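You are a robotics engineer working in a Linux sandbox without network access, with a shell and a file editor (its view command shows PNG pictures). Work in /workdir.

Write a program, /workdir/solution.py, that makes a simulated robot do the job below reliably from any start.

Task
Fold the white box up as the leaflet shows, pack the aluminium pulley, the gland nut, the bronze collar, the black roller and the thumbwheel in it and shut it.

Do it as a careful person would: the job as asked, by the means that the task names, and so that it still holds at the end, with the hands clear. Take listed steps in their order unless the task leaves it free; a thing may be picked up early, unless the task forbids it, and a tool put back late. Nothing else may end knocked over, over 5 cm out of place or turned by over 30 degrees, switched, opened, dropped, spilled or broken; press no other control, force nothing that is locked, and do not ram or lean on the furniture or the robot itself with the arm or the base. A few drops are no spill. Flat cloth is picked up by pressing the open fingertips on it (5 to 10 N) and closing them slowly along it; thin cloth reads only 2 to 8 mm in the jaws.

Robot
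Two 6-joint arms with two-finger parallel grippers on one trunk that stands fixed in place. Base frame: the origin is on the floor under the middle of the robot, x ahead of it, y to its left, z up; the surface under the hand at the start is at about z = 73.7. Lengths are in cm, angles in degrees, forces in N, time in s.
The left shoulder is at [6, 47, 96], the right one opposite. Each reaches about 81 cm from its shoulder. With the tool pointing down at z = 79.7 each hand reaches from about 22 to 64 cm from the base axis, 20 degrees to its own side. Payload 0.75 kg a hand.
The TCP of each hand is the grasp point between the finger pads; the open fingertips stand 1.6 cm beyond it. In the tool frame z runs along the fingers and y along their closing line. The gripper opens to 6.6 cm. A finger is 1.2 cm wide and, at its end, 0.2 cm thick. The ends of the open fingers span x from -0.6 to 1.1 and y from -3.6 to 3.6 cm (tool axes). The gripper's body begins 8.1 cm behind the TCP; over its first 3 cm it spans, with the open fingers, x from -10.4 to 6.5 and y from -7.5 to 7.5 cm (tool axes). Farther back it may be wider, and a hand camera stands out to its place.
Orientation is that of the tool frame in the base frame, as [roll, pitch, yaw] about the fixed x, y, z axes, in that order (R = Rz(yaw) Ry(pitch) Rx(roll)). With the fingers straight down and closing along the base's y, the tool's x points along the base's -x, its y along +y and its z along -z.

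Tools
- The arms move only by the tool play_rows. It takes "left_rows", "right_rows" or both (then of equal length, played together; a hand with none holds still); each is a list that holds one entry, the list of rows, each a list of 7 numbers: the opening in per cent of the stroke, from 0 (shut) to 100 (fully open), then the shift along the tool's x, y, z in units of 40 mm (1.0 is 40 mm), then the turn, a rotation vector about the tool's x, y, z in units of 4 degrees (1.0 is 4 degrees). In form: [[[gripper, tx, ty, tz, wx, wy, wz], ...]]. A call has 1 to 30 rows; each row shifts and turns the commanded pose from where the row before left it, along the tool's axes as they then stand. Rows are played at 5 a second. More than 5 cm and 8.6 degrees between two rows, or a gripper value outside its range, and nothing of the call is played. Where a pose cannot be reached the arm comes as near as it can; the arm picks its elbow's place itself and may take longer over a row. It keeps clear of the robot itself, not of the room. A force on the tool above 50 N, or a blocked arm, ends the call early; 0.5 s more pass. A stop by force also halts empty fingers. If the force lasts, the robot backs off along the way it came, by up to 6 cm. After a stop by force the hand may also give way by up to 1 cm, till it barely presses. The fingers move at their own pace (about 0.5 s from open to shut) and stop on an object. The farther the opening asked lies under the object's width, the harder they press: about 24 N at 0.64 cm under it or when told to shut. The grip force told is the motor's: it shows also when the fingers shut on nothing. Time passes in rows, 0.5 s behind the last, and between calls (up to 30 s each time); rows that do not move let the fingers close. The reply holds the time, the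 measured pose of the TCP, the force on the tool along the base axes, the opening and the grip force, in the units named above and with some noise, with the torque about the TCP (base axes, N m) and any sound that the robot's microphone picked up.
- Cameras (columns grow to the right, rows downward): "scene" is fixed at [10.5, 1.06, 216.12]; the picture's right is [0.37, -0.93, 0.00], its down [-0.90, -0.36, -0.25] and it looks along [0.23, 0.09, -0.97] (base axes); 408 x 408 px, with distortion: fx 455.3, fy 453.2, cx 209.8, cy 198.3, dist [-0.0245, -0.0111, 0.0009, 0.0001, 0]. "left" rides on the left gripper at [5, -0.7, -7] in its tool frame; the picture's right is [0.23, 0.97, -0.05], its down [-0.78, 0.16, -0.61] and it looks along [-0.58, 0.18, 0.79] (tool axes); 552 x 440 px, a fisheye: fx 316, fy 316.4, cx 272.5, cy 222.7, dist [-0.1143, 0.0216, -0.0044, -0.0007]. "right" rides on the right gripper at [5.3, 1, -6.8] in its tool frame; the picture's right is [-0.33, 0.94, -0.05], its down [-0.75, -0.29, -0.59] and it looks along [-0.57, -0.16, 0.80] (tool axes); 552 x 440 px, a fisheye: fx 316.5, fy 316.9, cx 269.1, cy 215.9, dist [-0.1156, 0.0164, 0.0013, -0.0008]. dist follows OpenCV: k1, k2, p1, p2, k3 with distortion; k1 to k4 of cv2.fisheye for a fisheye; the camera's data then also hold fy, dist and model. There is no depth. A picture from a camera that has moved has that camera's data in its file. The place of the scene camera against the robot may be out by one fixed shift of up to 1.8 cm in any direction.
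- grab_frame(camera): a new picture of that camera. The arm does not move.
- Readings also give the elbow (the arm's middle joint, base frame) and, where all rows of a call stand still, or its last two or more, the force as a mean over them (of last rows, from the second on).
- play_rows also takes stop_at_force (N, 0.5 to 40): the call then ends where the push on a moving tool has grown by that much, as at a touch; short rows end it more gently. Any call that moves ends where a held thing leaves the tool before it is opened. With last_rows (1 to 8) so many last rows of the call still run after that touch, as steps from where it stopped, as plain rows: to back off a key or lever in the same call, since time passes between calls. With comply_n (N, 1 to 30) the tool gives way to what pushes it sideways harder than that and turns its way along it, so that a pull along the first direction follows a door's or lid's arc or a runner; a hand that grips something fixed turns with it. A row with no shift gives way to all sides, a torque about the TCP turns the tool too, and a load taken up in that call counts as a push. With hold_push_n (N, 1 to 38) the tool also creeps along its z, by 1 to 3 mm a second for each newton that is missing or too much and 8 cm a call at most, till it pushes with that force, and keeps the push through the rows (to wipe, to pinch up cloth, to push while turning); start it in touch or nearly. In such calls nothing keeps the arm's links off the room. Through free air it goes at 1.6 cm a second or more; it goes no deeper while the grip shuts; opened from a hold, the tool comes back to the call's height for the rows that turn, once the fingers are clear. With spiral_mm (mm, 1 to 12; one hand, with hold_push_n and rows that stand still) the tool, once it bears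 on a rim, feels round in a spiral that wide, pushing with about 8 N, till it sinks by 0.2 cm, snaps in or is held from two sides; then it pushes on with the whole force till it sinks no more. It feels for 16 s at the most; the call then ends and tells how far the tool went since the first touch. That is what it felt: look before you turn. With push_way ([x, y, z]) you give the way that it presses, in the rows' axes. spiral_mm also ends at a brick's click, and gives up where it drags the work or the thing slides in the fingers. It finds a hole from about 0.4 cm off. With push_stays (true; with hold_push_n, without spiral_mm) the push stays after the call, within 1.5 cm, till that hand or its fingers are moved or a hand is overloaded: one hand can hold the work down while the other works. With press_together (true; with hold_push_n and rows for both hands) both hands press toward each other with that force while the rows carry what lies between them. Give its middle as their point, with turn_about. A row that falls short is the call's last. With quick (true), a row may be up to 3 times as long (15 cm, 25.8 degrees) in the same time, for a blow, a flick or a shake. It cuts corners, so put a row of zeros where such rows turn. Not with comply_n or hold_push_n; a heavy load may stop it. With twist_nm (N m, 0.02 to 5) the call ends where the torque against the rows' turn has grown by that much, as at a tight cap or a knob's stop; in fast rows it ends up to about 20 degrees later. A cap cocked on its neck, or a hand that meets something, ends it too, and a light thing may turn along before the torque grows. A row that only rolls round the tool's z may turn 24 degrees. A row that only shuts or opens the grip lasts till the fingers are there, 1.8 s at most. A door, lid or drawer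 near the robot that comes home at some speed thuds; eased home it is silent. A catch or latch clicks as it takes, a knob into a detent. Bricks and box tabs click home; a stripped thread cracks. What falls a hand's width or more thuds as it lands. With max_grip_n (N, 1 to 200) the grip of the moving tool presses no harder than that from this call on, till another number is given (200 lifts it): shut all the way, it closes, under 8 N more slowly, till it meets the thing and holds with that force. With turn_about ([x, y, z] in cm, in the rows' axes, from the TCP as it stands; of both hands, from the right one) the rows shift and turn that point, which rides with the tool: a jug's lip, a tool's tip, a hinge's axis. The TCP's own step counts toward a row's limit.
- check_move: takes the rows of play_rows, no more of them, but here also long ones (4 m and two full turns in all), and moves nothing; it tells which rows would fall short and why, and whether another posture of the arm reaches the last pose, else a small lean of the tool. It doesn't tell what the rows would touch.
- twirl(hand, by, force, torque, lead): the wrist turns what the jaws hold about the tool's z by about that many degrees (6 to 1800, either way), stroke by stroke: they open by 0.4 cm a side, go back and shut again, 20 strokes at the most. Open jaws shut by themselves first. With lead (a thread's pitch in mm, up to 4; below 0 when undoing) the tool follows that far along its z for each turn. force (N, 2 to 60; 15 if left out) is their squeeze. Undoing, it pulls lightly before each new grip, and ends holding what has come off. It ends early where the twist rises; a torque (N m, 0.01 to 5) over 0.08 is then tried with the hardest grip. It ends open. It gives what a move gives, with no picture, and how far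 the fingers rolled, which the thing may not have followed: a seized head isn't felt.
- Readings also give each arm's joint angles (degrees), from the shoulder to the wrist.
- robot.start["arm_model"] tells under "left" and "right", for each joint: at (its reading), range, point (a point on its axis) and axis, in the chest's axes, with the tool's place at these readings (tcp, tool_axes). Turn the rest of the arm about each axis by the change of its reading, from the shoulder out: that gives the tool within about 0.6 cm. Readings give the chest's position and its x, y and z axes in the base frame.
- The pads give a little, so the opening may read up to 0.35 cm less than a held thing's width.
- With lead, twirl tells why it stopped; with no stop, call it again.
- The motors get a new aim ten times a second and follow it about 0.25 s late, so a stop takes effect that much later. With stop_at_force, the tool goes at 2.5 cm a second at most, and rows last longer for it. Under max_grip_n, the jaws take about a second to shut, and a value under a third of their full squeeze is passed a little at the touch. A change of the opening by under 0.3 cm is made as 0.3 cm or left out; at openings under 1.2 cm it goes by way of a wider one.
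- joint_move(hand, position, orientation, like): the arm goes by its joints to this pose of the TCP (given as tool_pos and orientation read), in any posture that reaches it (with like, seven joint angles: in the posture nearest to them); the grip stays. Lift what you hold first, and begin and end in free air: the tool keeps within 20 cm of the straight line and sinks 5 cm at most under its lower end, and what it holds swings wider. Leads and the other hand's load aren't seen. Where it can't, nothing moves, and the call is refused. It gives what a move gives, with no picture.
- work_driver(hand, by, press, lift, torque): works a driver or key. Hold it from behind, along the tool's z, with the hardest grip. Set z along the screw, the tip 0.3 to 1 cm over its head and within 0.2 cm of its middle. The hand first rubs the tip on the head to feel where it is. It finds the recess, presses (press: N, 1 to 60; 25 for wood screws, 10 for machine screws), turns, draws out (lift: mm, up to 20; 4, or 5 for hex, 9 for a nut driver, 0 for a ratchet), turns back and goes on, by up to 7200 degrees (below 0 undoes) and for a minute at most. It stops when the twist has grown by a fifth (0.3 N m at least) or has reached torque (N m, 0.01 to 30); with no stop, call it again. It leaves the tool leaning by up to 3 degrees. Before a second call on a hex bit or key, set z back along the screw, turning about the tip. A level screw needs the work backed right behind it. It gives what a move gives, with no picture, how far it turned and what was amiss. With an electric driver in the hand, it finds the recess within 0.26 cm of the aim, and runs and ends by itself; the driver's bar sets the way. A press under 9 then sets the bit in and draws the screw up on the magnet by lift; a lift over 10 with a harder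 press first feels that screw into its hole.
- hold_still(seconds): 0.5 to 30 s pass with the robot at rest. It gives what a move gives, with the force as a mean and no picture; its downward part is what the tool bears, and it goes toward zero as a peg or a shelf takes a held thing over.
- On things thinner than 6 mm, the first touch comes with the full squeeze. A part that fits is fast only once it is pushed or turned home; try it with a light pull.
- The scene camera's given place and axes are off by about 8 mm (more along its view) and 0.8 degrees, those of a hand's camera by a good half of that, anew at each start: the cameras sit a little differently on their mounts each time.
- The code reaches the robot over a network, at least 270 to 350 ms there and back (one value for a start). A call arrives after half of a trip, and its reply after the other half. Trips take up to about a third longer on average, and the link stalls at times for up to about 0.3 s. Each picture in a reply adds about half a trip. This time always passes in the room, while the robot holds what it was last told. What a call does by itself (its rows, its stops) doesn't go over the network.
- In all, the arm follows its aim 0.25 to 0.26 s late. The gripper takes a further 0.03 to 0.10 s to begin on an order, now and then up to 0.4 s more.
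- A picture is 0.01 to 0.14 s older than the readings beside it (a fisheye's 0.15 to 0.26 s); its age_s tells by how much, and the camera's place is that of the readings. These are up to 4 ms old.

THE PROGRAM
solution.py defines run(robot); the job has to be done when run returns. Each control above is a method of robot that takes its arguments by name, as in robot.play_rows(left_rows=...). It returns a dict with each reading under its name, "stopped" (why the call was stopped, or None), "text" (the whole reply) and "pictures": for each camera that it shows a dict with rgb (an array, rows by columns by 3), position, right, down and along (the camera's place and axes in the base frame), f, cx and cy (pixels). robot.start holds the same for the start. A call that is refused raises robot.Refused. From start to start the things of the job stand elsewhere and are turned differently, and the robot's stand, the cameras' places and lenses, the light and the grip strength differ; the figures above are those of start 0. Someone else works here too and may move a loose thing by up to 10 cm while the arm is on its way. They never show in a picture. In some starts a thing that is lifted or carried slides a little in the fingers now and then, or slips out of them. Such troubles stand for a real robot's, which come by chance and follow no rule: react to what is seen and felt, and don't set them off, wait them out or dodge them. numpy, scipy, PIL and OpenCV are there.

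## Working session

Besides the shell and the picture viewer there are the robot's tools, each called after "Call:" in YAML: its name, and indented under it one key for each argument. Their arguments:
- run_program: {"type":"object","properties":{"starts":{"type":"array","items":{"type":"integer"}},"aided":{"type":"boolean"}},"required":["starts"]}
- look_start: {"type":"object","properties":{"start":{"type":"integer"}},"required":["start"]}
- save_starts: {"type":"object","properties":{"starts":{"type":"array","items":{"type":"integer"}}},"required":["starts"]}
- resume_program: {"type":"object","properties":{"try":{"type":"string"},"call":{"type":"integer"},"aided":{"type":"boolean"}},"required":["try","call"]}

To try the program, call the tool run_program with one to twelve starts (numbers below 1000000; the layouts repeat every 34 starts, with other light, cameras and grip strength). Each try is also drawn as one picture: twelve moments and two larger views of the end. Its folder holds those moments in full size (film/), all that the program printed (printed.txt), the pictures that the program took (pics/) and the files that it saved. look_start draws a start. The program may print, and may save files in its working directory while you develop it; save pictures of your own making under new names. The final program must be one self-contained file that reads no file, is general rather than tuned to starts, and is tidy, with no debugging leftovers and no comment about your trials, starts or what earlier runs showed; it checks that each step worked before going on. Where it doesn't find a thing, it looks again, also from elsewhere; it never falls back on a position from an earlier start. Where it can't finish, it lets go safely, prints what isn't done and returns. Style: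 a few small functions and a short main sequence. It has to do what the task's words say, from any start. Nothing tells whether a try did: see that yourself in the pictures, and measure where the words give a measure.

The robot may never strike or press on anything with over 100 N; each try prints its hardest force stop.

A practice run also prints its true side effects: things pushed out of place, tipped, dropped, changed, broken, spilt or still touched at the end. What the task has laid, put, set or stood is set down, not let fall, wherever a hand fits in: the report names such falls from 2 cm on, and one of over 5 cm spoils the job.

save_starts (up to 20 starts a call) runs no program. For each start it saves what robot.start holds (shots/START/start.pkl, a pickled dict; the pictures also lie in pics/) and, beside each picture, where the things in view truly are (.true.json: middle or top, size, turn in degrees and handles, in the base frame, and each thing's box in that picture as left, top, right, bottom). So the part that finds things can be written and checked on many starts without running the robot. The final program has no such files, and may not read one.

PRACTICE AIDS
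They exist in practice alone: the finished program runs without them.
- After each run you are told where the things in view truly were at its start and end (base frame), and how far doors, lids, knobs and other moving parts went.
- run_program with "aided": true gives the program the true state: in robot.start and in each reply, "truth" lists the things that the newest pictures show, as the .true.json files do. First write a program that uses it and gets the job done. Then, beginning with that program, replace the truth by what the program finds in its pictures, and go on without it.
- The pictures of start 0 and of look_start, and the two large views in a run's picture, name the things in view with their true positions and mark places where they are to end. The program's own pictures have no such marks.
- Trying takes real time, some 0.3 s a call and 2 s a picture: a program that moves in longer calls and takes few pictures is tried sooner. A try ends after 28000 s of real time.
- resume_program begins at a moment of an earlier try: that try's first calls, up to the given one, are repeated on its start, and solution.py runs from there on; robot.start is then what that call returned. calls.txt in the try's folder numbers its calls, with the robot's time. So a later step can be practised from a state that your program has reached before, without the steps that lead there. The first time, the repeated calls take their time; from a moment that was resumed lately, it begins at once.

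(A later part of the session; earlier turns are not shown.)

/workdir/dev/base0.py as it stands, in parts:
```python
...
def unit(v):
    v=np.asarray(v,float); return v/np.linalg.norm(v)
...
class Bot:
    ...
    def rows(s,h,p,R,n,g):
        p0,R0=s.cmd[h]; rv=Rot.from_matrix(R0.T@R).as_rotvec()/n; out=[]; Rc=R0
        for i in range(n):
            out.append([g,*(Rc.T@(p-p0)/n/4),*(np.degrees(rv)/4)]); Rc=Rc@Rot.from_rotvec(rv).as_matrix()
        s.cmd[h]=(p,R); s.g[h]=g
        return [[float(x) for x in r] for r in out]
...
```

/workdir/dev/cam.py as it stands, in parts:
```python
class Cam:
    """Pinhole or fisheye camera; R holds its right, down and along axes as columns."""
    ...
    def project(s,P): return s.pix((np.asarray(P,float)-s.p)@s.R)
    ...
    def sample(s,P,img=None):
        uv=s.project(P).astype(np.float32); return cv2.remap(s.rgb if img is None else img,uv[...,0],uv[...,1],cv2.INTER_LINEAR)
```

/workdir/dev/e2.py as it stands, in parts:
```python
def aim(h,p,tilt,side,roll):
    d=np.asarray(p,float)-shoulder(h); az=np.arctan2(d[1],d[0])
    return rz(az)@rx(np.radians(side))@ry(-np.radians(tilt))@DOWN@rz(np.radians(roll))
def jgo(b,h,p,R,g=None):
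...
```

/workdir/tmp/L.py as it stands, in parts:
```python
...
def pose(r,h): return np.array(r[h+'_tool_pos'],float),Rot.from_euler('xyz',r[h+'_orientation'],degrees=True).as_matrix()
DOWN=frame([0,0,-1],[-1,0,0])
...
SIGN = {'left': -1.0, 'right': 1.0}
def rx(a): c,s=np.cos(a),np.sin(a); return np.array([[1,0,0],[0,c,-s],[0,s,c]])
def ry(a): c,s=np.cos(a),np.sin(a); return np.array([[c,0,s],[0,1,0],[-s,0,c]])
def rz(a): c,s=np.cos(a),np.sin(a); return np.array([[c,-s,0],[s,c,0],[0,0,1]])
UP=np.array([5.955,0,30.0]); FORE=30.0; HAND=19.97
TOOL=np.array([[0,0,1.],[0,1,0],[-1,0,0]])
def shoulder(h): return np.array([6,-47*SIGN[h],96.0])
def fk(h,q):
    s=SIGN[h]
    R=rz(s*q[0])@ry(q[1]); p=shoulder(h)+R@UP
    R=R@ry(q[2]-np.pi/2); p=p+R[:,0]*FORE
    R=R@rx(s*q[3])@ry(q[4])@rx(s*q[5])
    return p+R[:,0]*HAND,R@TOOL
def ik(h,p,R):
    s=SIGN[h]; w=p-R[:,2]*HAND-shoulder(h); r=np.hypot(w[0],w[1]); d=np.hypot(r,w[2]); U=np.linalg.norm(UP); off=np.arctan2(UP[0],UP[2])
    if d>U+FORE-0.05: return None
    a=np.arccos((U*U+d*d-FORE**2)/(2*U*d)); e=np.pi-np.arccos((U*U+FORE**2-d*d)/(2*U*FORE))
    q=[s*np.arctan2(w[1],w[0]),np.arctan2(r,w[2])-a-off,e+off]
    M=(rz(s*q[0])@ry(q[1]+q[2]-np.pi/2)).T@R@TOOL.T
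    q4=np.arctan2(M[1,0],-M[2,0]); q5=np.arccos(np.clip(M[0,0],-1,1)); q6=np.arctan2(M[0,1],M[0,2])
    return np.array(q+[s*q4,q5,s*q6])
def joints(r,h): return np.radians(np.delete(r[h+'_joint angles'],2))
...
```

View /workdir/tmp/a.png

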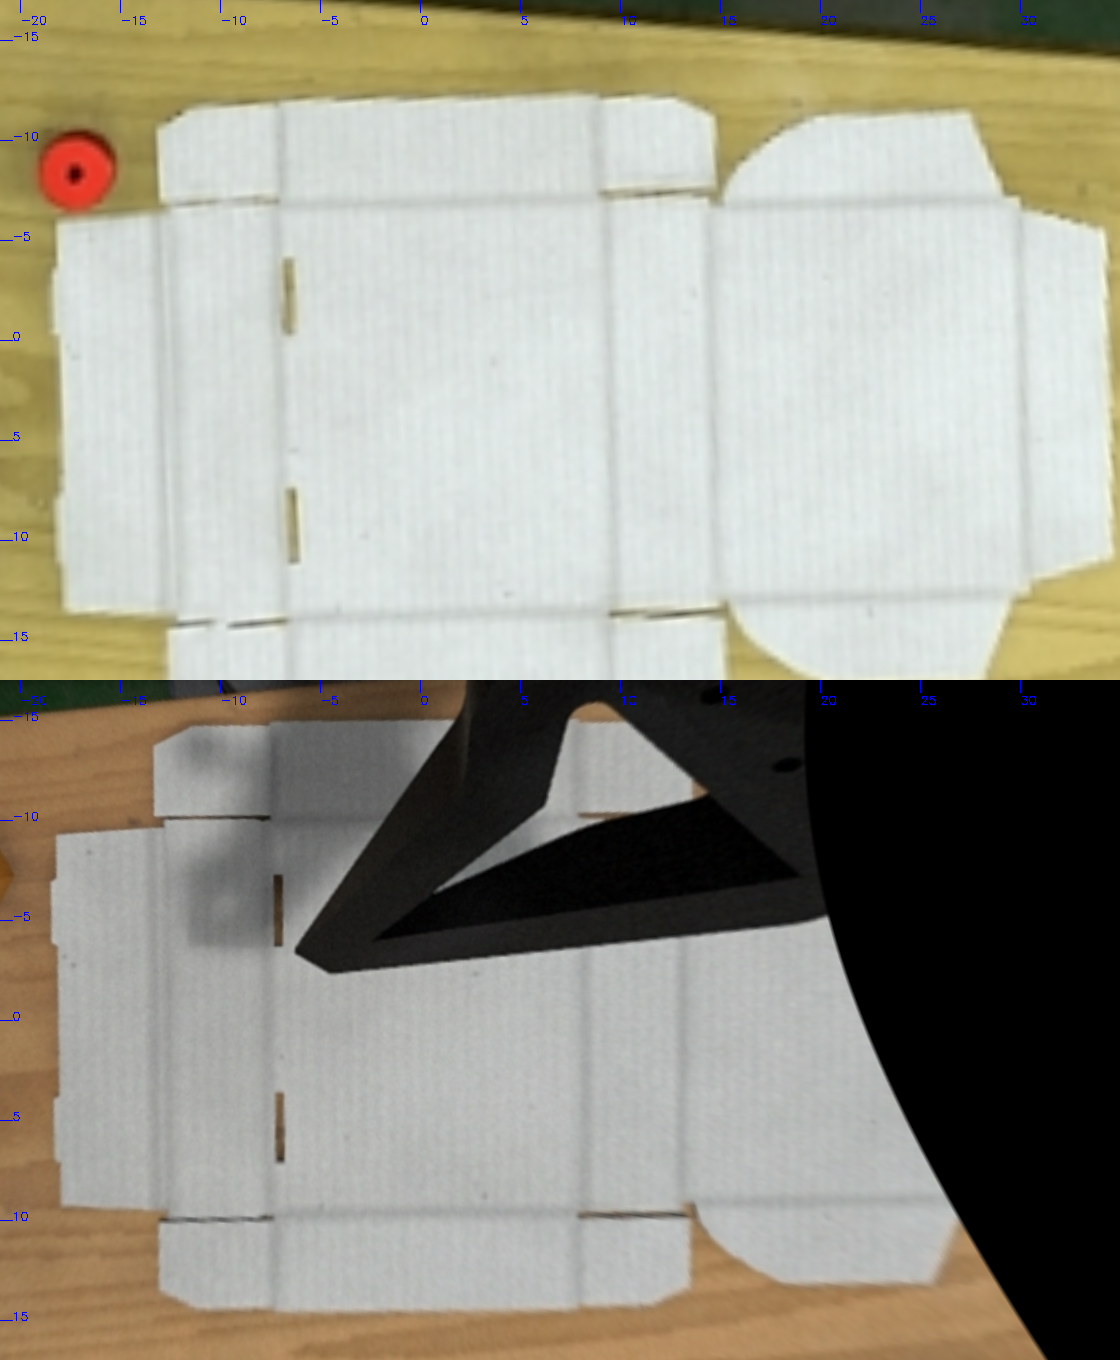

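```bash
cd /workdir && cat > dev/flat.py <<'E'
from scipy.optimize import least_squares
HALF=[(0,-18.85),(4.0,-18.85),(4.1,-19.1),(7.3,-19.1),(7.4,-18.85),(9.7,-18.85),(9.95,-13.93),None,(10.35,-13.7),(14.1,-13.7),(15.1,-11.9),(15.1,-7.83),None,(15.27,-7.83),(15.27,7.83),None,(15.1,7.83),(15.1,11.8),(14.1,13.55),(10.35,13.55),None,(9.9,13.8),(11.5,14.6),(13,16.2),(14.1,18.3),(14.1,26.3),(9.7,27.8),None,(9.2,28.58),(8.2,32.8),(0,32.8)]
SLOT=[(3.85,-7.75),(3.85,-7.3),(7.55,-7.3),(7.55,-7.75),(3.85,-7.75)]
def outline(step=0.4):
    P=[];N=[];I=[];k=0
    for poly in (HALF,SLOT):
        for a,b in zip(poly,poly[1:]):
            if a is None or b is None: continue
            a=np.array(a);b=np.array(b);L=np.linalg.norm(b-a);d=(b-a)/L;k+=1
            if L<0.4: continue
            n=max(1,int(L/step))
            for t in (np.arange(n)+.5)/n:
                for sx in(1,-1):
                    p=a+(b-a)*t; P.append([p[0]*sx,p[1],0.15]); N.append([d[1]*sx,-d[0],0]); I.append((k,t,*a,*b))
    return np.array(P),np.array(N),np.array(I)
def edge_matches(cam,P,N,reach):
    uv=cam.project(P); T=np.cross(N,[0,0,1]); t=cam.project(P+T*0.05)-uv; t/=np.linalg.norm(t,axis=1)[:,None]; n=np.c_[t[:,1],-t[:,0]]
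    n*=np.sign(np.sum(n*(cam.project(P+N*0.05)-uv),1))[:,None]
    s=np.arange(-reach-4,reach+4.1,0.5); S=(uv[:,None]+n[:,None]*s[None,:,None]).astype(np.float32)
    img=cv2.GaussianBlur(cam.rgb.astype(np.float32),(0,0),0.7)
    C=cv2.remap(img,S[...,0],S[...,1],cv2.INTER_LINEAR,borderValue=(np.nan,)*3)
    B=C[...,2]; g=B[:,7:-9]-B[:,9:-7]
    ins=C[:,4:-12]; out=C[:,11:-5]
    chroma=lambda c:np.log((c[...,2]+3)/(c[...,0]*.5+c[...,1]*.5+3))
    ok=(chroma(ins)-chroma(out)>0.08)&(ins[...,2]>50)&(chroma(ins)>-0.3)
    g=np.nan_to_num(g); sc=g*ok/(np.nan_to_num(ins[...,2])+30); j=sc.argmax(1); i=np.arange(len(j)); jj=np.clip(j,1,g.shape[1]-2)
    a,b,c=g[i,jj-1],g[i,jj],g[i,jj+1]; good=(sc[i,j]>0.03)&(b>=a)&(b>=c)&(j==jj)&(((P-cam.p)@cam.R)[:,2]>1)
    off=s[8:-8][jj]+0.25*(a-c)/np.minimum(a-2*b+c,-1e-6)
    return good,uv+n*off[:,None],n
def fit_cam(cam,P,N,reaches=(30,20,12,6,3,3)):
    p0,R0=cam.p.copy(),cam.R.copy(); x=np.zeros(6)
    for reach in reaches:
        good,m,n=edge_matches(cam,P,N,reach); m=m[good];n=n[good];Q=P[good]
        def res(x):
            cam.p=p0+x[:3]; cam.R=Rot.from_rotvec(x[3:]).as_matrix()@R0
            r=np.sum((cam.project(Q)-m)*n,1); c=reach/6
            return np.r_[np.sign(r)*np.sqrt(np.log1p((r/c)**2)),x[:3]/1.5,x[3:]/0.08]
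        o=least_squares(res,x,x_scale=[1,1,1,.05,.05,.05]); x=o.x; res(x)
    r=np.sum((cam.project(Q)-m)*n,1)
    return x,(np.abs(r)<1).sum(),len(r),np.median(np.abs(r)),np.sqrt(np.diag(np.linalg.inv(o.jac.T@o.jac)))
E
cat dev/base0.py dev/kin.py dev/cam.py dev/flat.py > tmp/L.py; cat > tmp/t.py <<'E'
from L import *
P,N,I=outline(); res=0.025
X,Y=np.meshgrid(np.arange(-16.5,16.5,res),np.arange(-20,34,res),indexing='ij'); G=np.stack([X,Y,0*X+0.15],-1)
acc=np.zeros(X.shape+(3,));W=np.zeros(X.shape); out=[]
for s in (0,2,10):
    box,log=pickle.load(open(f'runs/005_start{s}/log.pkl','rb')); R=rz(np.radians(box['yaw'])); c=np.array(box['centre'])
    for k,(h,r,cmd,pic) in enumerate(log[1:]):
        cam=Cam(pic); x,a,b,m,sd=fit_cam(cam,P@R.T+c,N@R.T)
        if s==10 and k%2==0: print(s,k,h,x[:3],np.degrees(x[3:]),a,b,round(m,2),sd[:3].max().round(2))
        out.append((s,h,r,cmd,pic,cam.p,cam.R,a,b,sd))
        if a>0.75*b and a>100:
            Q=G@R.T+c; im=cam.sample(Q).astype(float); w=cv2.erode((im.max(2)>70).astype(np.uint8)|cv2.morphologyEx((im.max(2)>70).astype(np.uint8),cv2.MORPH_CLOSE,np.ones((25,25))),np.ones((21,21)))*((cam.p[2]-c[2])/np.linalg.norm(Q-cam.p,axis=2)**2*20)**4
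            acc+=im*w[...,None];W+=w
pickle.dump(out,open('tmp/fits.pkl','wb'))
acc=acc+acc[::-1];W=W+W[::-1]
im=(acc/(W[...,None]+1e-9)).astype(np.uint8)[660:,:,::-1].copy()
for p,n in zip(P,N):
    if p[0]>0: cv2.circle(im,(int(round((p[1]+20)/res)),int(round(p[0]/res))),1,(255,0,0),-1)
for y in range(-19,34): cv2.line(im,(int((y+20)*40),0),(int((y+20)*40),12),(255,0,0)); cv2.putText(im,str(y),(int((y+20)*40)-8,24),0,.4,(255,0,0))
for x in range(1,17):
  for o in (0,1080): cv2.line(im,(o,int(x*40)),(o+12,int(x*40)),(255,0,0)); cv2.putText(im,str(x),(o+12,int(x*40)),0,.4,(255,0,0))
cv2.imwrite('tmp/a.png',np.vstack([im[:,:1080],im[:,1080:]]))
E
python3 tmp/t.py
```

```text
10 0 left [-0.9  -0.03  0.42] [ 1.09 -0.8  -0.13] 167 174 0.14 0.03
10 2 left [-0.25 -0.51  0.38] [ 0.87 -0.55 -0.11] 83 93 0.17 0.04
10 4 left [-0.73 -0.2   0.2 ] [ 0.44 -1.03 -0.42] 184 192 0.19 0.04
10 6 left [-0.21 -0.2   0.39] [ 0.64 -0.44 -0.4 ] 155 157 0.12 0.07
10 8 left [-0.64 -0.34  0.32] [ 0.45 -1.09 -0.51] 176 202 0.2 0.03
10 10 left [-0.57 -0.18  0.22] [ 0.6  -1.43 -0.34] 120 127 0.17 0.03
10 12 left [-0.52 -0.02  0.64] [ 0.53 -1.5  -0.06] 197 207 0.23 0.06
10 14 left [-0.21 -0.    0.47] [ 0.57 -0.92 -0.24] 81 81 0.09 0.29
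10 16 left [-0.64 -0.2   0.15] [ 0.67 -1.2  -0.32] 224 231 0.16 0.05
10 18 right [-1.02  0.19  0.8 ] [-0.31 -1.83  2.13] 141 163 0.33 0.03
10 20 right [-0.68  0.16  0.92] [ 0.45 -1.26  2.01] 136 149 0.18 0.16
10 22 right [-1.48 -0.23  0.24] [-0.78 -2.46  1.75] 213 236 0.17 0.03
10 24 right [0.7  0.04 0.91] [-0.03 -0.62  2.53] 184 191 0.19 0.04
10 26 right [-0.84 -0.8   0.27] [ 0.11 -1.96  1.6 ] 101 112 0.14 0.11
10 28 right [ 0.47 -0.77  0.86] [-0.14 -0.65  2.8 ] 139 144 0.1 0.14
10 30 right [-1.18 -0.15  0.45] [-0.63 -1.57  1.95] 110 124 0.21 0.1
10 32 right [-0.82 -0.04  0.96] [-0.3  -0.49  2.44] 80 93 0.25 0.07
10 34 right [-1.24 -0.54  0.24] [-0.43 -2.09  2.14] 177 196 0.19 0.03
```

View /workdir/tmp/a.png

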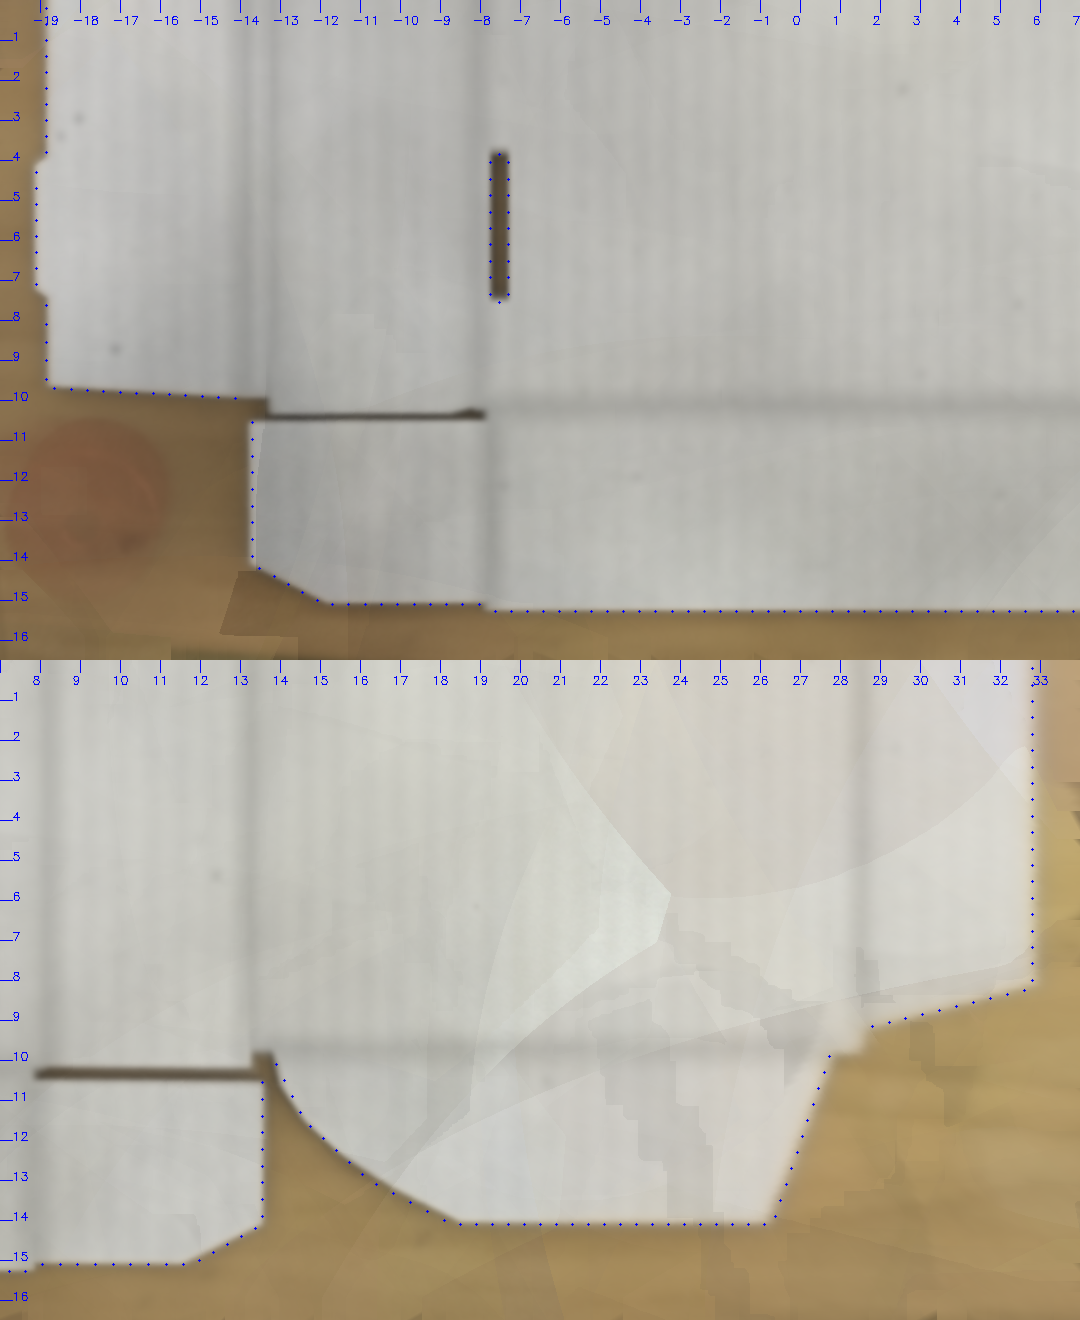

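```bash
cd /workdir && cat > tmp/t2.py <<'E'
from L import *
out=pickle.load(open('tmp/fits.pkl','rb'))
def chain(h,q):
    s=SIGN[h]; R1=rz(s*q[0]); R2=R1@ry(q[1]); p1=shoulder(h); p2=p1+R2@UP; R3=R2@ry(q[2]-np.pi/2); p3=p2+R3[:,0]*FORE; R4=R3@rx(s*q[3]); R5=R4@ry(q[4]); R6=R5@rx(s*q[5])
    ax=np.array([[0,0,s],R1[:,1],R1[:,1],s*R3[:,0],R4[:,1],s*R5[:,0]]); pt=np.array([p1,p1,p2,p3,p3,p3])
    return ax,pt,p3+R6[:,0]*HAND,R6@TOOL
def grav(h,q):
    ax,pt,p,R=chain(h,q)
    ms=[(1,0.79,pt[1]+(pt[2]-pt[1])*0.69),(2,0.32,pt[2]+(pt[3]-pt[2])*.35),(2,0.41,pt[2]+(pt[3]-pt[2])*.84),(4,0.115,pt[3]+R[:,2]*4.7),(5,0.6,p+R@[-2.0,0,-9.5])]
    t=np.zeros(6)
    for k,m,c in ms:
        for j in range(k+1): t[j]+=ax[j]@np.cross((c-pt[j])/100,[0,0,-9.81*m])
    return t
if __name__=='__main__':
  for mode in ('off','comp','comp+sign','comp+sign+dir','comp+sign+base'):
   print(mode)
   for s in (0,2,10):
    box=pickle.load(open(f'runs/005_start{s}/log.pkl','rb'))[0]; c=np.array(box['centre'])
    for h in SIGN:
        D=[]
        for o in out:
            if o[0]==s and o[1]==h and o[7]>0.75*o[8] and o[7]>80 and o[9][:3].max()<0.15:
                p,R=pose(o[2],h); cam=Cam(o[4]); q=ik(h,p,R); q=q if q is not None else joints(o[2],h)
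                D.append((q,R.T@(cam.p-p),R.T@cam.R,o[5],o[6],grav(h,q),np.sign(ik(h,*o[3])-q)))
        def res(x,raw=False):
            r=[]
            for q,cp,cR,tp,tR,g,dr in D:
                dq=x[:6].copy()
                if 'comp' in mode: dq+=x[13:19]*g
                if 'sign' in mode: dq+=x[19:25]*np.tanh(g/0.05)*[0,0,0,1,1,1]
                if 'dir' in mode: dq+=x[25:31]*dr
                p,R=fk(h,q+np.radians(dq)); Y=rz(np.radians(x[12]))
                if 'base' in mode: p=p+x[25:28]
                Rc=R@Rot.from_rotvec(np.radians(x[9:12])).as_matrix()@cR; pc=p+R@(cp+x[6:9])
                v=cR.T@-cp*1.8
                r.append(np.r_[(Y@(tp+tR@v-c)+c-pc-Rc@v)/0.05,np.degrees(Rot.from_matrix(Y@tR@Rc.T).as_rotvec())/0.15])
            if raw: return np.array(r)*([.05]*3+[.15]*3)
            return np.r_[np.ravel(r),x[:6]/2,x[6:9]/.3,x[9:12]/.3,x[12]/.3,x[13:]/2]
        x=least_squares(res,np.zeros(31)).x
        print(s,h[0],len(D),'rms',np.sqrt((res(x,1)**2).mean(0)),*((x[:6],x[6:9],x[9:12],'\n      ',x[13:19],x[22:25],x[25:]) if mode in('comp+sign+base',) else ()))
E
python3 tmp/t2.py
```

```text
off
0 l 17 rms [0.09 0.08 0.07 0.18 0.28 0.15]
0 r 18 rms [0.1  0.08 0.09 0.16 0.34 0.16]
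2 l 18 rms [0.11 0.11 0.09 0.31 0.3  0.17]
2 r 18 rms [0.1  0.07 0.05 0.18 0.33 0.11]
10 l 17 rms [0.1  0.05 0.08 0.15 0.25 0.15]
10 r 16 rms [0.11 0.06 0.08 0.15 0.34 0.11]
comp
0 l 17 rms [0.09 0.07 0.07 0.17 0.27 0.14]
0 r 18 rms [0.1  0.07 0.08 0.15 0.32 0.15]
2 l 18 rms [0.1  0.1  0.09 0.24 0.27 0.16]
2 r 18 rms [0.1  0.07 0.05 0.18 0.34 0.11]
10 l 17 rms [0.1  0.05 0.08 0.16 0.24 0.14]
10 r 16 rms [0.11 0.06 0.08 0.14 0.34 0.12]
comp+sign
0 l 17 rms [0.09 0.07 0.08 0.17 0.27 0.14]
0 r 18 rms [0.1  0.07 0.08 0.15 0.32 0.15]
2 l 18 rms [0.1  0.1  0.09 0.23 0.28 0.16]
2 r 18 rms [0.1  0.07 0.05 0.18 0.34 0.11]
10 l 17 rms [0.1  0.05 0.08 0.16 0.24 0.13]
10 r 16 rms [0.1  0.06 0.08 0.14 0.35 0.12]
comp+sign+dir
0 l 17 rms [0.08 0.07 0.08 0.17 0.26 0.14]
0 r 18 rms [0.1  0.06 0.08 0.16 0.32 0.14]
2 l 18 rms [0.1  0.1  0.09 0.24 0.28 0.16]
2 r 18 rms [0.1  0.07 0.04 0.18 0.34 0.1 ]
10 l 17 rms [0.09 0.04 0.08 0.17 0.24 0.13]
10 r 16 rms [0.1  0.06 0.08 0.13 0.33 0.12]
comp+sign+base
0 l 17 rms [0.09 0.07 0.07 0.15 0.27 0.14] [-0.04 -0.56  0.62  0.92 -0.6   1.01] [ 0.19 -0.11 -0.29] [-0.32 -0.35 -0.02] 
       [ 0.    0.01 -0.09  0.38 -0.16 -0.22] [-0.07  0.03 -0.04] [-0.06  0.02 -0.18  0.    0.    0.  ]
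0 r 18 rms [0.1  0.06 0.08 0.14 0.31 0.13] [ 0.26 -0.14 -1.12 -2.05 -0.89 -0.09] [ 0.13  0.04 -0.51] [ 0.05 -0.17 -0.01] 
       [ 0.   -0.04  0.51 -0.01 -0.47 -0.22] [-0.   -0.02 -0.12] [-0.66  0.35 -0.4   0.    0.    0.  ]
2 l 18 rms [0.08 0.05 0.07 0.11 0.25 0.15] [-0.6   0.25 -0.33  2.74 -2.68  3.83] [0.2  0.21 0.24] [-0.09 -0.51 -0.11] 
       [-0.   -0.05  0.22 -0.04 -0.19  0.17] [-0.01 -0.02 -0.1 ] [-0.59  0.37  0.24  0.    0.    0.  ]
2 r 18 rms [0.1  0.07 0.05 0.17 0.34 0.1 ] [-0.87 -0.36  0.43  2.09  0.52 -1.97] [ 0.39  0.06 -0.2 ] [ 0.18 -0.03 -0.04] 
       [ 0.    0.   -0.08 -0.31 -0.18  0.19] [0.01 0.03 0.1 ] [ 0.09 -0.11 -0.16  0.    0.    0.  ]
10 l 17 rms [0.09 0.05 0.08 0.16 0.23 0.13] [-0.11 -0.15 -0.08 -1.14 -0.38  0.07] [ 0.3  -0.16 -0.53] [-0.17  0.07  0.01] 
       [-0.   -0.01  0.1   0.17 -0.45  0.06] [-0.01  0.01 -0.08] [-0.48 -0.54 -0.19  0.    0.    0.  ]
10 r 16 rms [0.1  0.05 0.08 0.12 0.35 0.12] [ 0.57 -0.49  0.67 -0.54 -0.67 -1.73] [ 0.81 -0.21 -0.5 ] [ 0.32 -0.29 -0.  ] 
       [ 0.    0.02 -0.11  0.31  0.42 -0.46] [-0.07  0.03 -0.01] [ 0.23 -0.27 -0.07  0.    0.    0.  ]
```

```bash
cd /workdir && cat > tmp/t3.py <<'E'
from t2 import *
for s in (0,2,10):
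  for h in SIGN:
    E=[];G=[];T=[];Dq=[];prev=ik(h,np.array([32,-42*SIGN[h],104.]),DOWN)
    for o in out:
        if o[0]==s and o[1]==h:
            q=joints(o[2],h); qc=ik(h,*o[3]); ax,pt,p,R=chain(h,q)
            F=np.array(o[2][h+'_mean force']); M=np.array(o[2][h+'_wrist_torque'])
            T.append(np.cross(ax,(p-pt)/100)@F+ax@M); E.append(np.degrees(q-qc)); G.append(grav(h,q)); Dq.append(np.sign(qc-prev)); prev=qc
    E,G,T,Dq=map(np.array,(E,G,T,Dq))
    if s==0 and h=='right':
        for k in range(10): print(E[k],G[k,1:],T[k],Dq[k].astype(int))
    txt=''
    for j in range(6):
        A=np.c_[G[:,j],T[:,j]]; x=np.linalg.lstsq(A,E[:,j],rcond=None)[0]; txt+=f' {x} {np.std(E[:,j]-A@x):.2f} |'
    print(s,h[0],txt,'fric',np.median(-T*Dq,0))
E
python3 tmp/t3.py
```

```text
0 l  [0.   0.12] 0.22 | [0.14 0.01] 0.67 | [0.13 0.14] 0.24 | [ 0.92 -0.24] 0.34 | [ 0.38 -0.02] 0.21 | [5.03 3.16] 0.32 | fric [ 0.68 -0.26  3.26 -0.03 -1.91  0.11]
[-0.18  0.47  1.37  0.45 -0.14 -1.1 ] [ 8.01  3.24 -0.11  0.18  0.02] [ 0.75 -0.14  2.79 -0.47  1.96 -0.23] [ 1  1 -1  1 -1  1]
[ 0.23  0.19  1.79  0.18 -0.55 -0.13] [ 8.94  3.4  -0.15 -0.01  0.  ] [1.82 1.77 4.37 0.09 3.9  0.15] [-1  1 -1 -1  1 -1]
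[0.21 2.33 0.27 0.03 0.04 0.49] [ 8.85  3.59 -0.05  0.14  0.02] [-0.45 -0.94 -3.98  0.25 -3.96  0.15] [-1 -1  1 -1  1 -1]
[-0.19  1.91  0.66  0.4  -0.31 -0.88] [ 7.21  3.4  -0.02  0.35  0.07] [-1.2   1.68 -2.04 -0.14 -1.28 -0.17] [ 1 -1  1  1 -1  1]
[ 0.31  0.2   1.37  0.08 -0.38  0.5 ] [ 7.56  3.24  0.01  0.12 -0.02] [-0.06  0.78  3.68  0.51  2.34  0.19] [-1  1 -1 -1  1 -1]
[-0.34  0.52  1.27 -0.11 -0.31 -0.27] [9.13 3.56 0.03 0.14 0.02] [ 0.14  2.14  4.67 -0.24  4.01 -0.13] [ 1  1 -1  1  1  1]
[0.   2.44 0.03 0.25 0.39 0.03] [8.57 3.45 0.1  0.24 0.05] [ 0.45  0.03 -3.87  0.27 -2.85  0.18] [-1 -1  1 -1 -1 -1]
[-0.29  0.54  1.32 -0.01 -0.31  0.14] [ 8.79  3.43 -0.17  0.07  0.01] [ 1.3   1.26  4.12 -0.37  3.4   0.08] [ 1  1 -1  1  1 -1]
[-0.26  2.46 -0.17 -0.05  0.57  0.51] [ 8.53  3.56 -0.01  0.31  0.05] [-1.13  0.22 -3.71  0.22 -2.89  0.2 ] [ 1 -1  1 -1 -1 -1]
[ 0.34  0.54  1.32 -0.2  -0.33  0.35] [ 8.82  3.49 -0.25  0.04  0.04] [ 1.88  1.61  4.03 -0.22  3.65  0.13] [-1  1 -1  1  1 -1]
0 r  [0.   0.13] 0.24 | [ 0.21 -0.48] 0.76 | [0.25 0.16] 0.27 | [0.01 0.11] 0.21 | [-0.31 -0.09] 0.26 | [-2.23  2.62] 0.25 | fric [ 0.46 -0.86  3.79  0.22 -2.87  0.15]
2 l  [0.   0.17] 0.20 | [0.07 0.45] 0.63 | [0.24 0.12] 0.40 | [0.72 0.28] 0.42 | [ 0.28 -0.02] 0.27 | [-2.68  2.59] 0.42 | fric [ 0.67 -0.07  2.38  0.02 -1.41  0.1 ]
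2 r  [ 0.   -0.03] 0.23 | [ 0.26 -1.02] 0.56 | [0.16 0.16] 0.32 | [ 0.96 -0.06] 0.19 | [ 1.29 -0.05] 0.25 | [-2.43  3.13] 0.23 | fric [ 0.14 -0.52  3.37  0.11 -2.33  0.11]
10 l  [0.   0.11] 0.25 | [ 0.14 -0.04] 0.77 | [0.23 0.15] 0.22 | [0.85 0.06] 0.25 | [ 0.58 -0.03] 0.21 | [-1.11  2.64] 0.32 | fric [ 0.43  0.01  2.87 -0.01 -1.87  0.11]
10 r  [0.   0.08] 0.19 | [ 0.2  -0.47] 0.68 | [0.21 0.12] 0.33 | [ 1.81 -0.37] 0.24 | [ 0.11 -0.02] 0.25 | [-2.56  2.74] 0.28 | fric [ 0.52 -0.51  3.76  0.13 -2.75  0.12]
```

```bash
cd /workdir && sed -n '1,/^def run/p' dev/e2.py | head -n -1 | sed 's/^    print(h.*$//' > dev/e2lib.py && cat > dev/e3.py <<'E'
def run(robot):
    b=Bot(robot); log=[]; steps=[]
    box=[t for t in robot.start['truth'] if t['name']=='white box'][0]; c=np.array(box['centre'])
    clean=lambda r:{a:v for a,v in r.items() if a not in('truth','text')}
    park={h:(np.array([32,-32*SIGN[h],100.]),DOWN) for h in SIGN}
    for h in SIGN:
        r=robot.joint_move(hand=h,position=list(park[h][0]),orientation=[180,0,180]); b.cmd[h]=park[h]
    # gripper portraits
    p=np.array([40,6,87.]); R0=aim('right',p,80,0,0); tgt=p-R0[:,2]*4-[0,0,1.5]
    RL=aim('left',tgt,45,0,180-8); pc=tgt-RL@unit([-0.7,0.1,0.7])*21; jgo(b,'left',pc-RL@[5,0,-7],RL)
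    for roll,g in((0,100),(0,0),(90,0),(-90,100),(170,30),(45,0)):
        jgo(b,'right',p,R0@rz(np.radians(roll)),g); r=robot.hold_still(seconds=0.5)
        log.append((clean(r),robot.grab_frame(camera='left')['pictures']['left']))
    for h in SIGN: jgo(b,h,*park[h])
    for h in SIGN:
        p=np.array([42,-14*SIGN[h],86.]); jgo(b,h,p,aim(h,p,30,0,0))
    rng=np.random.default_rng(2); q0={h:ik(h,*b.cmd[h]) for h in SIGN}; q={h:q0[h].copy() for h in SIGN}; d={h:np.ones(6) for h in SIGN}
    for k in range(140):
        n=[1,1,3,6][rng.integers(4)]; kw={}; size=[0.15,0.4,1,2][rng.integers(4)]
        for h in SIGN:
            d[h]*=np.where(rng.random(6)<0.2,-1,1); d[h]=np.where(np.abs(q[h]-q0[h])>0.06,-np.sign(q[h]-q0[h]),d[h])
            dq=d[h]*np.radians(size)*rng.uniform(.5,1,6); rows=[]
            for i in range(n): q[h]=q[h]+dq/n; rows+=b.rows(h,*fk(h,q[h]),1,100)
            kw[h+'_rows']=[rows]
        r=robot.play_rows(**kw); steps.append((n,dict(q),clean(r)))
        if k%10==9: steps.append((0,dict(q),clean(robot.hold_still(seconds=1.5))))
    pickle.dump((box,log,steps),open('log.pkl','wb'))
E
cat dev/base0.py dev/kin.py dev/e2lib.py dev/e3.py > solution.py
```

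```text
(no output)
```

Call:
run_program:
  starts: [10]
  aided: true

```text
start 10: the program ran to its end; ended at 307 s after 182 calls; force stops 0; side effects: none; picture: runs/006_start10/film.png
truly, at the start (base frame, cm): white box middle [43.3, 2.2, 73.2], turned 0.0 degrees; aluminium pulley middle [31.8, 33.6, 74.0], turned -11.0 degrees; white box inside top [43.3, 2.4, 73.4], turned 0.0 degrees; gland nut middle [35.7, -20.8, 74.0], turned 179.0 degrees; bronze collar middle [32.6, 43.3, 74.1], turned -45.0 degrees; black roller middle [51.7, -25.6, 74.0], turned 5.0 degrees; thumbwheel middle [51.8, -33.1, 73.9], turned -58.0 degrees; white box left front ear middle [30.5, -8.5, 73.2], turned to -0.0 degrees (shut 90.0, open 0.0); white box wall top middle [43.2, -11.4, 73.2], turned to -0.0 degrees (shut 90.0, open 0.0); white box inner wall middle [43.2, -14.2, 73.2], turned to -0.0 degrees (shut 90.0, open 0.0); white box front wall middle [43.2, -8.5, 73.2], turned to -0.0 degrees (shut 90.0, open 0.0); white box left side middle [30.6, 2.3, 73.2], turned to 0.0 degrees (shut 90.0, open 0.0); white box left back ear middle [30.7, 13.0, 73.2], turned to 0.0 degrees (shut 90.0, open 0.0); white box left lid wing middle [31.8, 23.5, 73.2], turned to 0.0 degrees (shut 90.0, open 0.0); white box back wall middle [43.4, 12.9, 73.2], turned to -0.0 degrees (shut 90.0, open 0.0); white box lid middle [43.4, 23.1, 73.2], turned to 0.0 degrees (shut 90.0, open 0.0)
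truly, at the end (base frame, cm): white box middle [43.3, 2.2, 73.2], turned 0.0 degrees; aluminium pulley middle [31.8, 33.6, 74.0], turned -11.0 degrees; white box inside top [43.3, 2.4, 73.4], turned 0.0 degrees; gland nut middle [35.7, -20.8, 74.0], turned 179.0 degrees; bronze collar middle [32.6, 43.3, 74.1], turned -45.0 degrees; black roller middle [51.7, -25.6, 74.0], turned 5.0 degrees; thumbwheel middle [51.8, -33.1, 73.9], turned -58.0 degrees; white box back wall middle [43.4, 12.9, 73.2], turned to -0.0 degrees (shut 90.0, open 0.0); white box lid middle [43.4, 23.1, 73.2], turned to 0.0 degrees (shut 90.0, open 0.0); white box left back ear middle [30.7, 13.0, 73.2], turned to 0.0 degrees (shut 90.0, open 0.0); white box wall top middle [43.2, -11.4, 73.2], turned to -0.0 degrees (shut 90.0, open 0.0); white box inner wall middle [43.2, -14.2, 73.2], turned to -0.0 degrees (shut 90.0, open 0.0); white box front wall middle [43.2, -8.5, 73.2], turned to -0.0 degrees (shut 90.0, open 0.0); white box left lid wing middle [31.8, 23.5, 73.2], turned to 0.0 degrees (shut 90.0, open 0.0); white box left front ear middle [30.5, -8.5, 73.2], turned to -0.0 degrees (shut 90.0, open 0.0); white box right back ear middle [56.1, 12.8, 73.2], turned to 0.0 degrees (shut 90.0, open 0.0)
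truly, parts that move: white box left front ear turns from 90 (shut) to 0 (open) degrees: -0 at the start, -0 to -0 on the way, -0 at the end; white box wall top turns from 90 (shut) to 0 (open) degrees: -0 at the start, -0 to -0 on the way, -0 at the end; white box inner wall turns from 90 (shut) to 0 (open) degrees: -0 at the start, -0 to -0 on the way, -0 at the end; white box front wall turns from 90 (shut) to 0 (open) degrees: -0 at the start, -0 to -0 on the way, -0 at the end; white box left side turns from 90 (shut) to 0 (open) degrees: 0 at the start, 0 to 0 on the way, 0 at the end; white box left back ear turns from 90 (shut) to 0 (open) degrees: 0 at the start, 0 to 0 on the way, 0 at the end; white box left lid wing turns from 90 (shut) to 0 (open) degrees: 0 at the start, 0 to 0 on the way, 0 at the end; white box back wall turns from 90 (shut) to 0 (open) degrees: -0 at the start, -0 to -0 on the way, -0 at the end
```

```bash
cd /workdir && cat > tmp/t3.py <<'E'
from t2 import *
import glob
box,log,steps=pickle.load(open(sorted(glob.glob('runs/*start10/log.pkl'))[-1],'rb'))
ims=[l[1]['rgb'][...,::-1] for l in log]; cv2.imwrite('tmp/a.png',(255*(np.vstack([np.hstack(ims[:3]),np.hstack(ims[3:])])/255.)**0.6).astype(np.uint8))
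h='right'; pq=pm=None
for n,q,r in steps[:36]:
    m=joints(r,h)
    if pq is not None: print(n,np.degrees(q[h]-pq),np.degrees(m-pm).round(1),np.degrees(m-q[h]).round(1),r[h+'_ft_force'])
    pq,pm=q[h],m
E
python3 tmp/t3.py
```

```text
6 [1.69 1.34 1.52 1.22 1.1  1.04] [ 1.6  1.3  1.   2.5  0.3 -0.5] [ 0.8 -1.5  1.5 -7.1 -0.8  9.2] [0.9, 1.1, 3.3]
3 [-0.81 -0.75  0.97 -0.88  0.79  0.81] [-0.2  0.   0.8 -0.7  1.3  0.9] [ 1.4 -0.8  1.3 -6.9 -0.3  9.3] [4.8, 5.4, -2.1]
1 [ 0.69  0.68  0.76 -0.5   0.57 -0.6 ] [ 0.3  0.   0.9 -0.8  0.3 -0.1] [ 1.  -1.4  1.5 -7.2 -0.5  9.8] [1.4, 1.8, 2.6]
6 [ 0.32  0.22 -0.25 -0.32 -0.28 -0.29] [ 0.3  0.3  0.  -0.5  0.3 -0.1] [ 1.  -1.4  1.7 -7.4  0.  10. ] [-2.3, -2.9, 2.3]
3 [ 1.21  1.26  1.47  1.82 -1.12 -1.97] [ 1.2  1.3  1.1  2.1 -1.7 -2.3] [ 0.9 -1.3  1.4 -7.1 -0.5  9.7] [1.0, 0.7, 3.5]
1 [ 1.27  1.26 -1.42  1.3  -1.65 -1.95] [ 1.2  1.3 -0.5  0.2 -1.4 -1.2] [ 0.9 -1.3  2.3 -8.2 -0.3 10.4] [-5.9, -6.5, 2.4]
1 [-0.08 -0.13 -0.08  0.13 -0.1  -0.11] [ 0.   0.  -0.2  0.2 -0.2 -0.1] [ 1.  -1.2  2.2 -8.1 -0.4 10.4] [-4.0, -5.2, 2.7]
1 [-1.15 -1.43  1.6   1.99 -1.96  1.99] [-0.8 -0.3  0.5  0.9 -1.6  2.5] [ 1.3 -0.   1.1 -9.2 -0.  10.9] [6.1, 7.3, -4.5]
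1 [-0.09 -0.15 -0.12 -0.09 -0.09  0.09] [ 0.  -0.2  0.3  0.3 -0.4  0. ] [ 1.4 -0.1  1.5 -8.8 -0.3 10.8] [4.2, 5.6, -4.7]
0 [0. 0. 0. 0. 0. 0.] [-0.1 -0.1  0.   0.  -0.2  0. ] [ 1.3 -0.2  1.5 -8.8 -0.5 10.8] [5.5, 7.0, -5.0]
3 [ 0.09 -0.08 -0.1  -0.13 -0.14  0.1 ] [ 0.   0.   0.  -0.1  0.1  0.2] [ 1.2 -0.1  1.6 -8.8 -0.3 10.9] [3.5, 3.2, -6.0]
1 [ 1.46 -1.24 -1.17 -1.12 -1.81 -1.69] [ 1.1 -1.1 -0.8 -3.1 -1.6  0. ] [  0.9   0.    1.9 -10.8  -0.1  12.6] [1.5, -0.8, -4.9]
1 [-0.38 -0.36 -0.27 -0.27  0.25 -0.21] [ 0.1 -0.5 -0.2 -0.1 -0.1 -0.3] [  1.3  -0.1   2.  -10.6  -0.4  12.5] [1.9, 2.3, -5.6]
1 [-0.34 -0.23 -0.32 -0.23  0.26 -0.27] [-0.4  0.  -0.2  0.7  0.3 -0.8] [ 1.3  0.1  2.1 -9.7 -0.4 12. ] [-1.4, -0.1, -5.9]
6 [-0.63 -0.58 -0.95 -0.6   0.61 -0.9 ] [-0.5 -0.9 -0.9 -1.5  0.9 -0.1] [  1.4  -0.2   2.2 -10.6  -0.1  12.8] [-2.6, -0.4, -6.6]
6 [-1.92 -1.4  -1.52 -1.32  2.    1.31] [-1.9 -1.4 -1.6 -0.5  2.4 -0.1] [ 1.4 -0.2  2.1 -9.8  0.3 11.4] [-0.9, -1.4, -6.2]
1 [-0.74 -0.61 -0.73 -0.57  0.96  0.82] [-0.9 -0.7 -0.5  0.7  0.5 -0.4] [ 1.3 -0.3  2.3 -8.5 -0.2 10.2] [-1.3, -0.3, -6.2]
1 [-0.11 -0.08  0.11 -0.14 -0.09 -0.13] [-0.1 -0.1  0.   0.2  0.2 -0.3] [ 1.3 -0.3  2.2 -8.1  0.1 10. ] [-1.0, 0.2, -6.1]
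3 [ 1.79 -1.04  1.02 -1.89  1.9  -1.18] [ 1.6 -0.9  0.  -2.1  1.9 -0.7] [ 1.1 -0.2  1.2 -8.3  0.1 10.5] [7.5, 7.0, -4.1]
6 [-1.77 -1.54 -1.1  -1.81 -1.32 -1.29] [-1.3 -1.8  0.  -2.  -1.  -1.3] [ 1.5 -0.4  2.3 -8.5  0.4 10.5] [-1.6, 0.4, -6.5]
0 [0. 0. 0. 0. 0. 0.] [-0.2  0.   0.   0.   0.  -0.2] [ 1.3 -0.4  2.3 -8.5  0.4 10.3] [1.5, 0.2, -4.9]
1 [ 0.57  0.91 -0.74 -0.93 -0.52  0.73] [ 0.2  0.  -0.5 -1.4 -0.6  0.9] [ 1.  -1.3  2.5 -9.   0.4 10.5] [-4.1, -6.7, -0.3]
1 [ 0.25  0.32 -0.33  0.24 -0.39  0.36] [ 0.1  0.1 -0.6  0.4  0.   0.1] [ 0.8 -1.5  2.3 -8.8  0.8 10.2] [-6.7, -7.2, 1.0]
6 [ 0.09  0.13  0.08  0.15 -0.13  0.13] [ 0.3  0.2  0.  -0.3 -0.3  0.8] [ 1.  -1.5  2.2 -9.3  0.6 10.9] [-5.0, -6.1, 1.0]
1 [-1.78  1.67  1.35  1.5  -1.25  1.59] [-1.5  1.5  0.5  1.1 -1.3  1.7] [ 1.3 -1.6  1.3 -9.7  0.5 11. ] [-0.1, 2.5, 4.7]
1 [ 0.11 -0.13  0.12  0.14 -0.1   0.14] [ 0.   0.   0.3 -0.4 -0.4  0.8] [  1.2  -1.5   1.5 -10.2   0.2  11.6] [2.9, 1.1, 4.2]
3 [ 1.34 -1.65 -1.24  1.9  -1.54 -1.68] [ 1.1 -0.5 -0.4  0.9 -1.4 -0.5] [  1.   -0.4   2.4 -11.2   0.4  12.8] [-0.3, 0.1, -6.1]
1 [ 0.81  0.61 -0.53  0.98  0.59 -0.62] [ 1.   0.  -0.5  0.2  0.   0. ] [  1.1  -1.    2.4 -12.   -0.2  13.4] [-3.8, -4.7, -2.4]
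1 [ 0.55  0.57 -0.78  0.99  0.65  0.6 ] [ 0.4  0.1 -1.   1.4  0.9 -0.1] [  1.   -1.4   2.2 -11.6   0.   12.7] [-7.2, -8.1, 0.9]
6 [ 0.71  0.96 -0.97  0.66  0.58 -0.65] [ 0.7  0.9 -0.7  1.6  0.2 -1.4] [  1.   -1.5   2.4 -10.7  -0.3  12. ] [-7.8, -6.8, 0.6]
1 [ 0.1  -0.12  0.12  0.08  0.1   0.1 ] [ 0.   0.1  0.   0.   0.1 -0.2] [  0.9  -1.3   2.3 -10.7  -0.3  11.7] [-4.8, -6.3, 1.0]
0 [0. 0. 0. 0. 0. 0.] [0. 0. 0. 0. 0. 0.] [  0.9  -1.3   2.3 -10.7  -0.3  11.7] [-3.7, -6.5, 1.3]
1 [-0.28 -0.23  0.23  0.28  0.29  0.36] [0.  0.  0.  0.4 0.4 0.5] [  1.2  -1.    2.1 -10.6  -0.2  11.8] [-4.0, -5.4, 0.1]
1 [-0.08 -0.1   0.15  0.12  0.1   0.13] [0.  0.  0.  0.7 0.1 0. ] [  1.2  -0.9   1.9 -10.   -0.2  11.7] [-4.2, -3.7, -0.3]
1 [ 0.73 -0.74  0.71  0.91 -0.77  0.93] [ 0.5  0.   0.1 -0.5 -0.8  1.9] [  1.   -0.2   1.3 -11.4  -0.3  12.7] [7.5, 7.4, -1.6]
```

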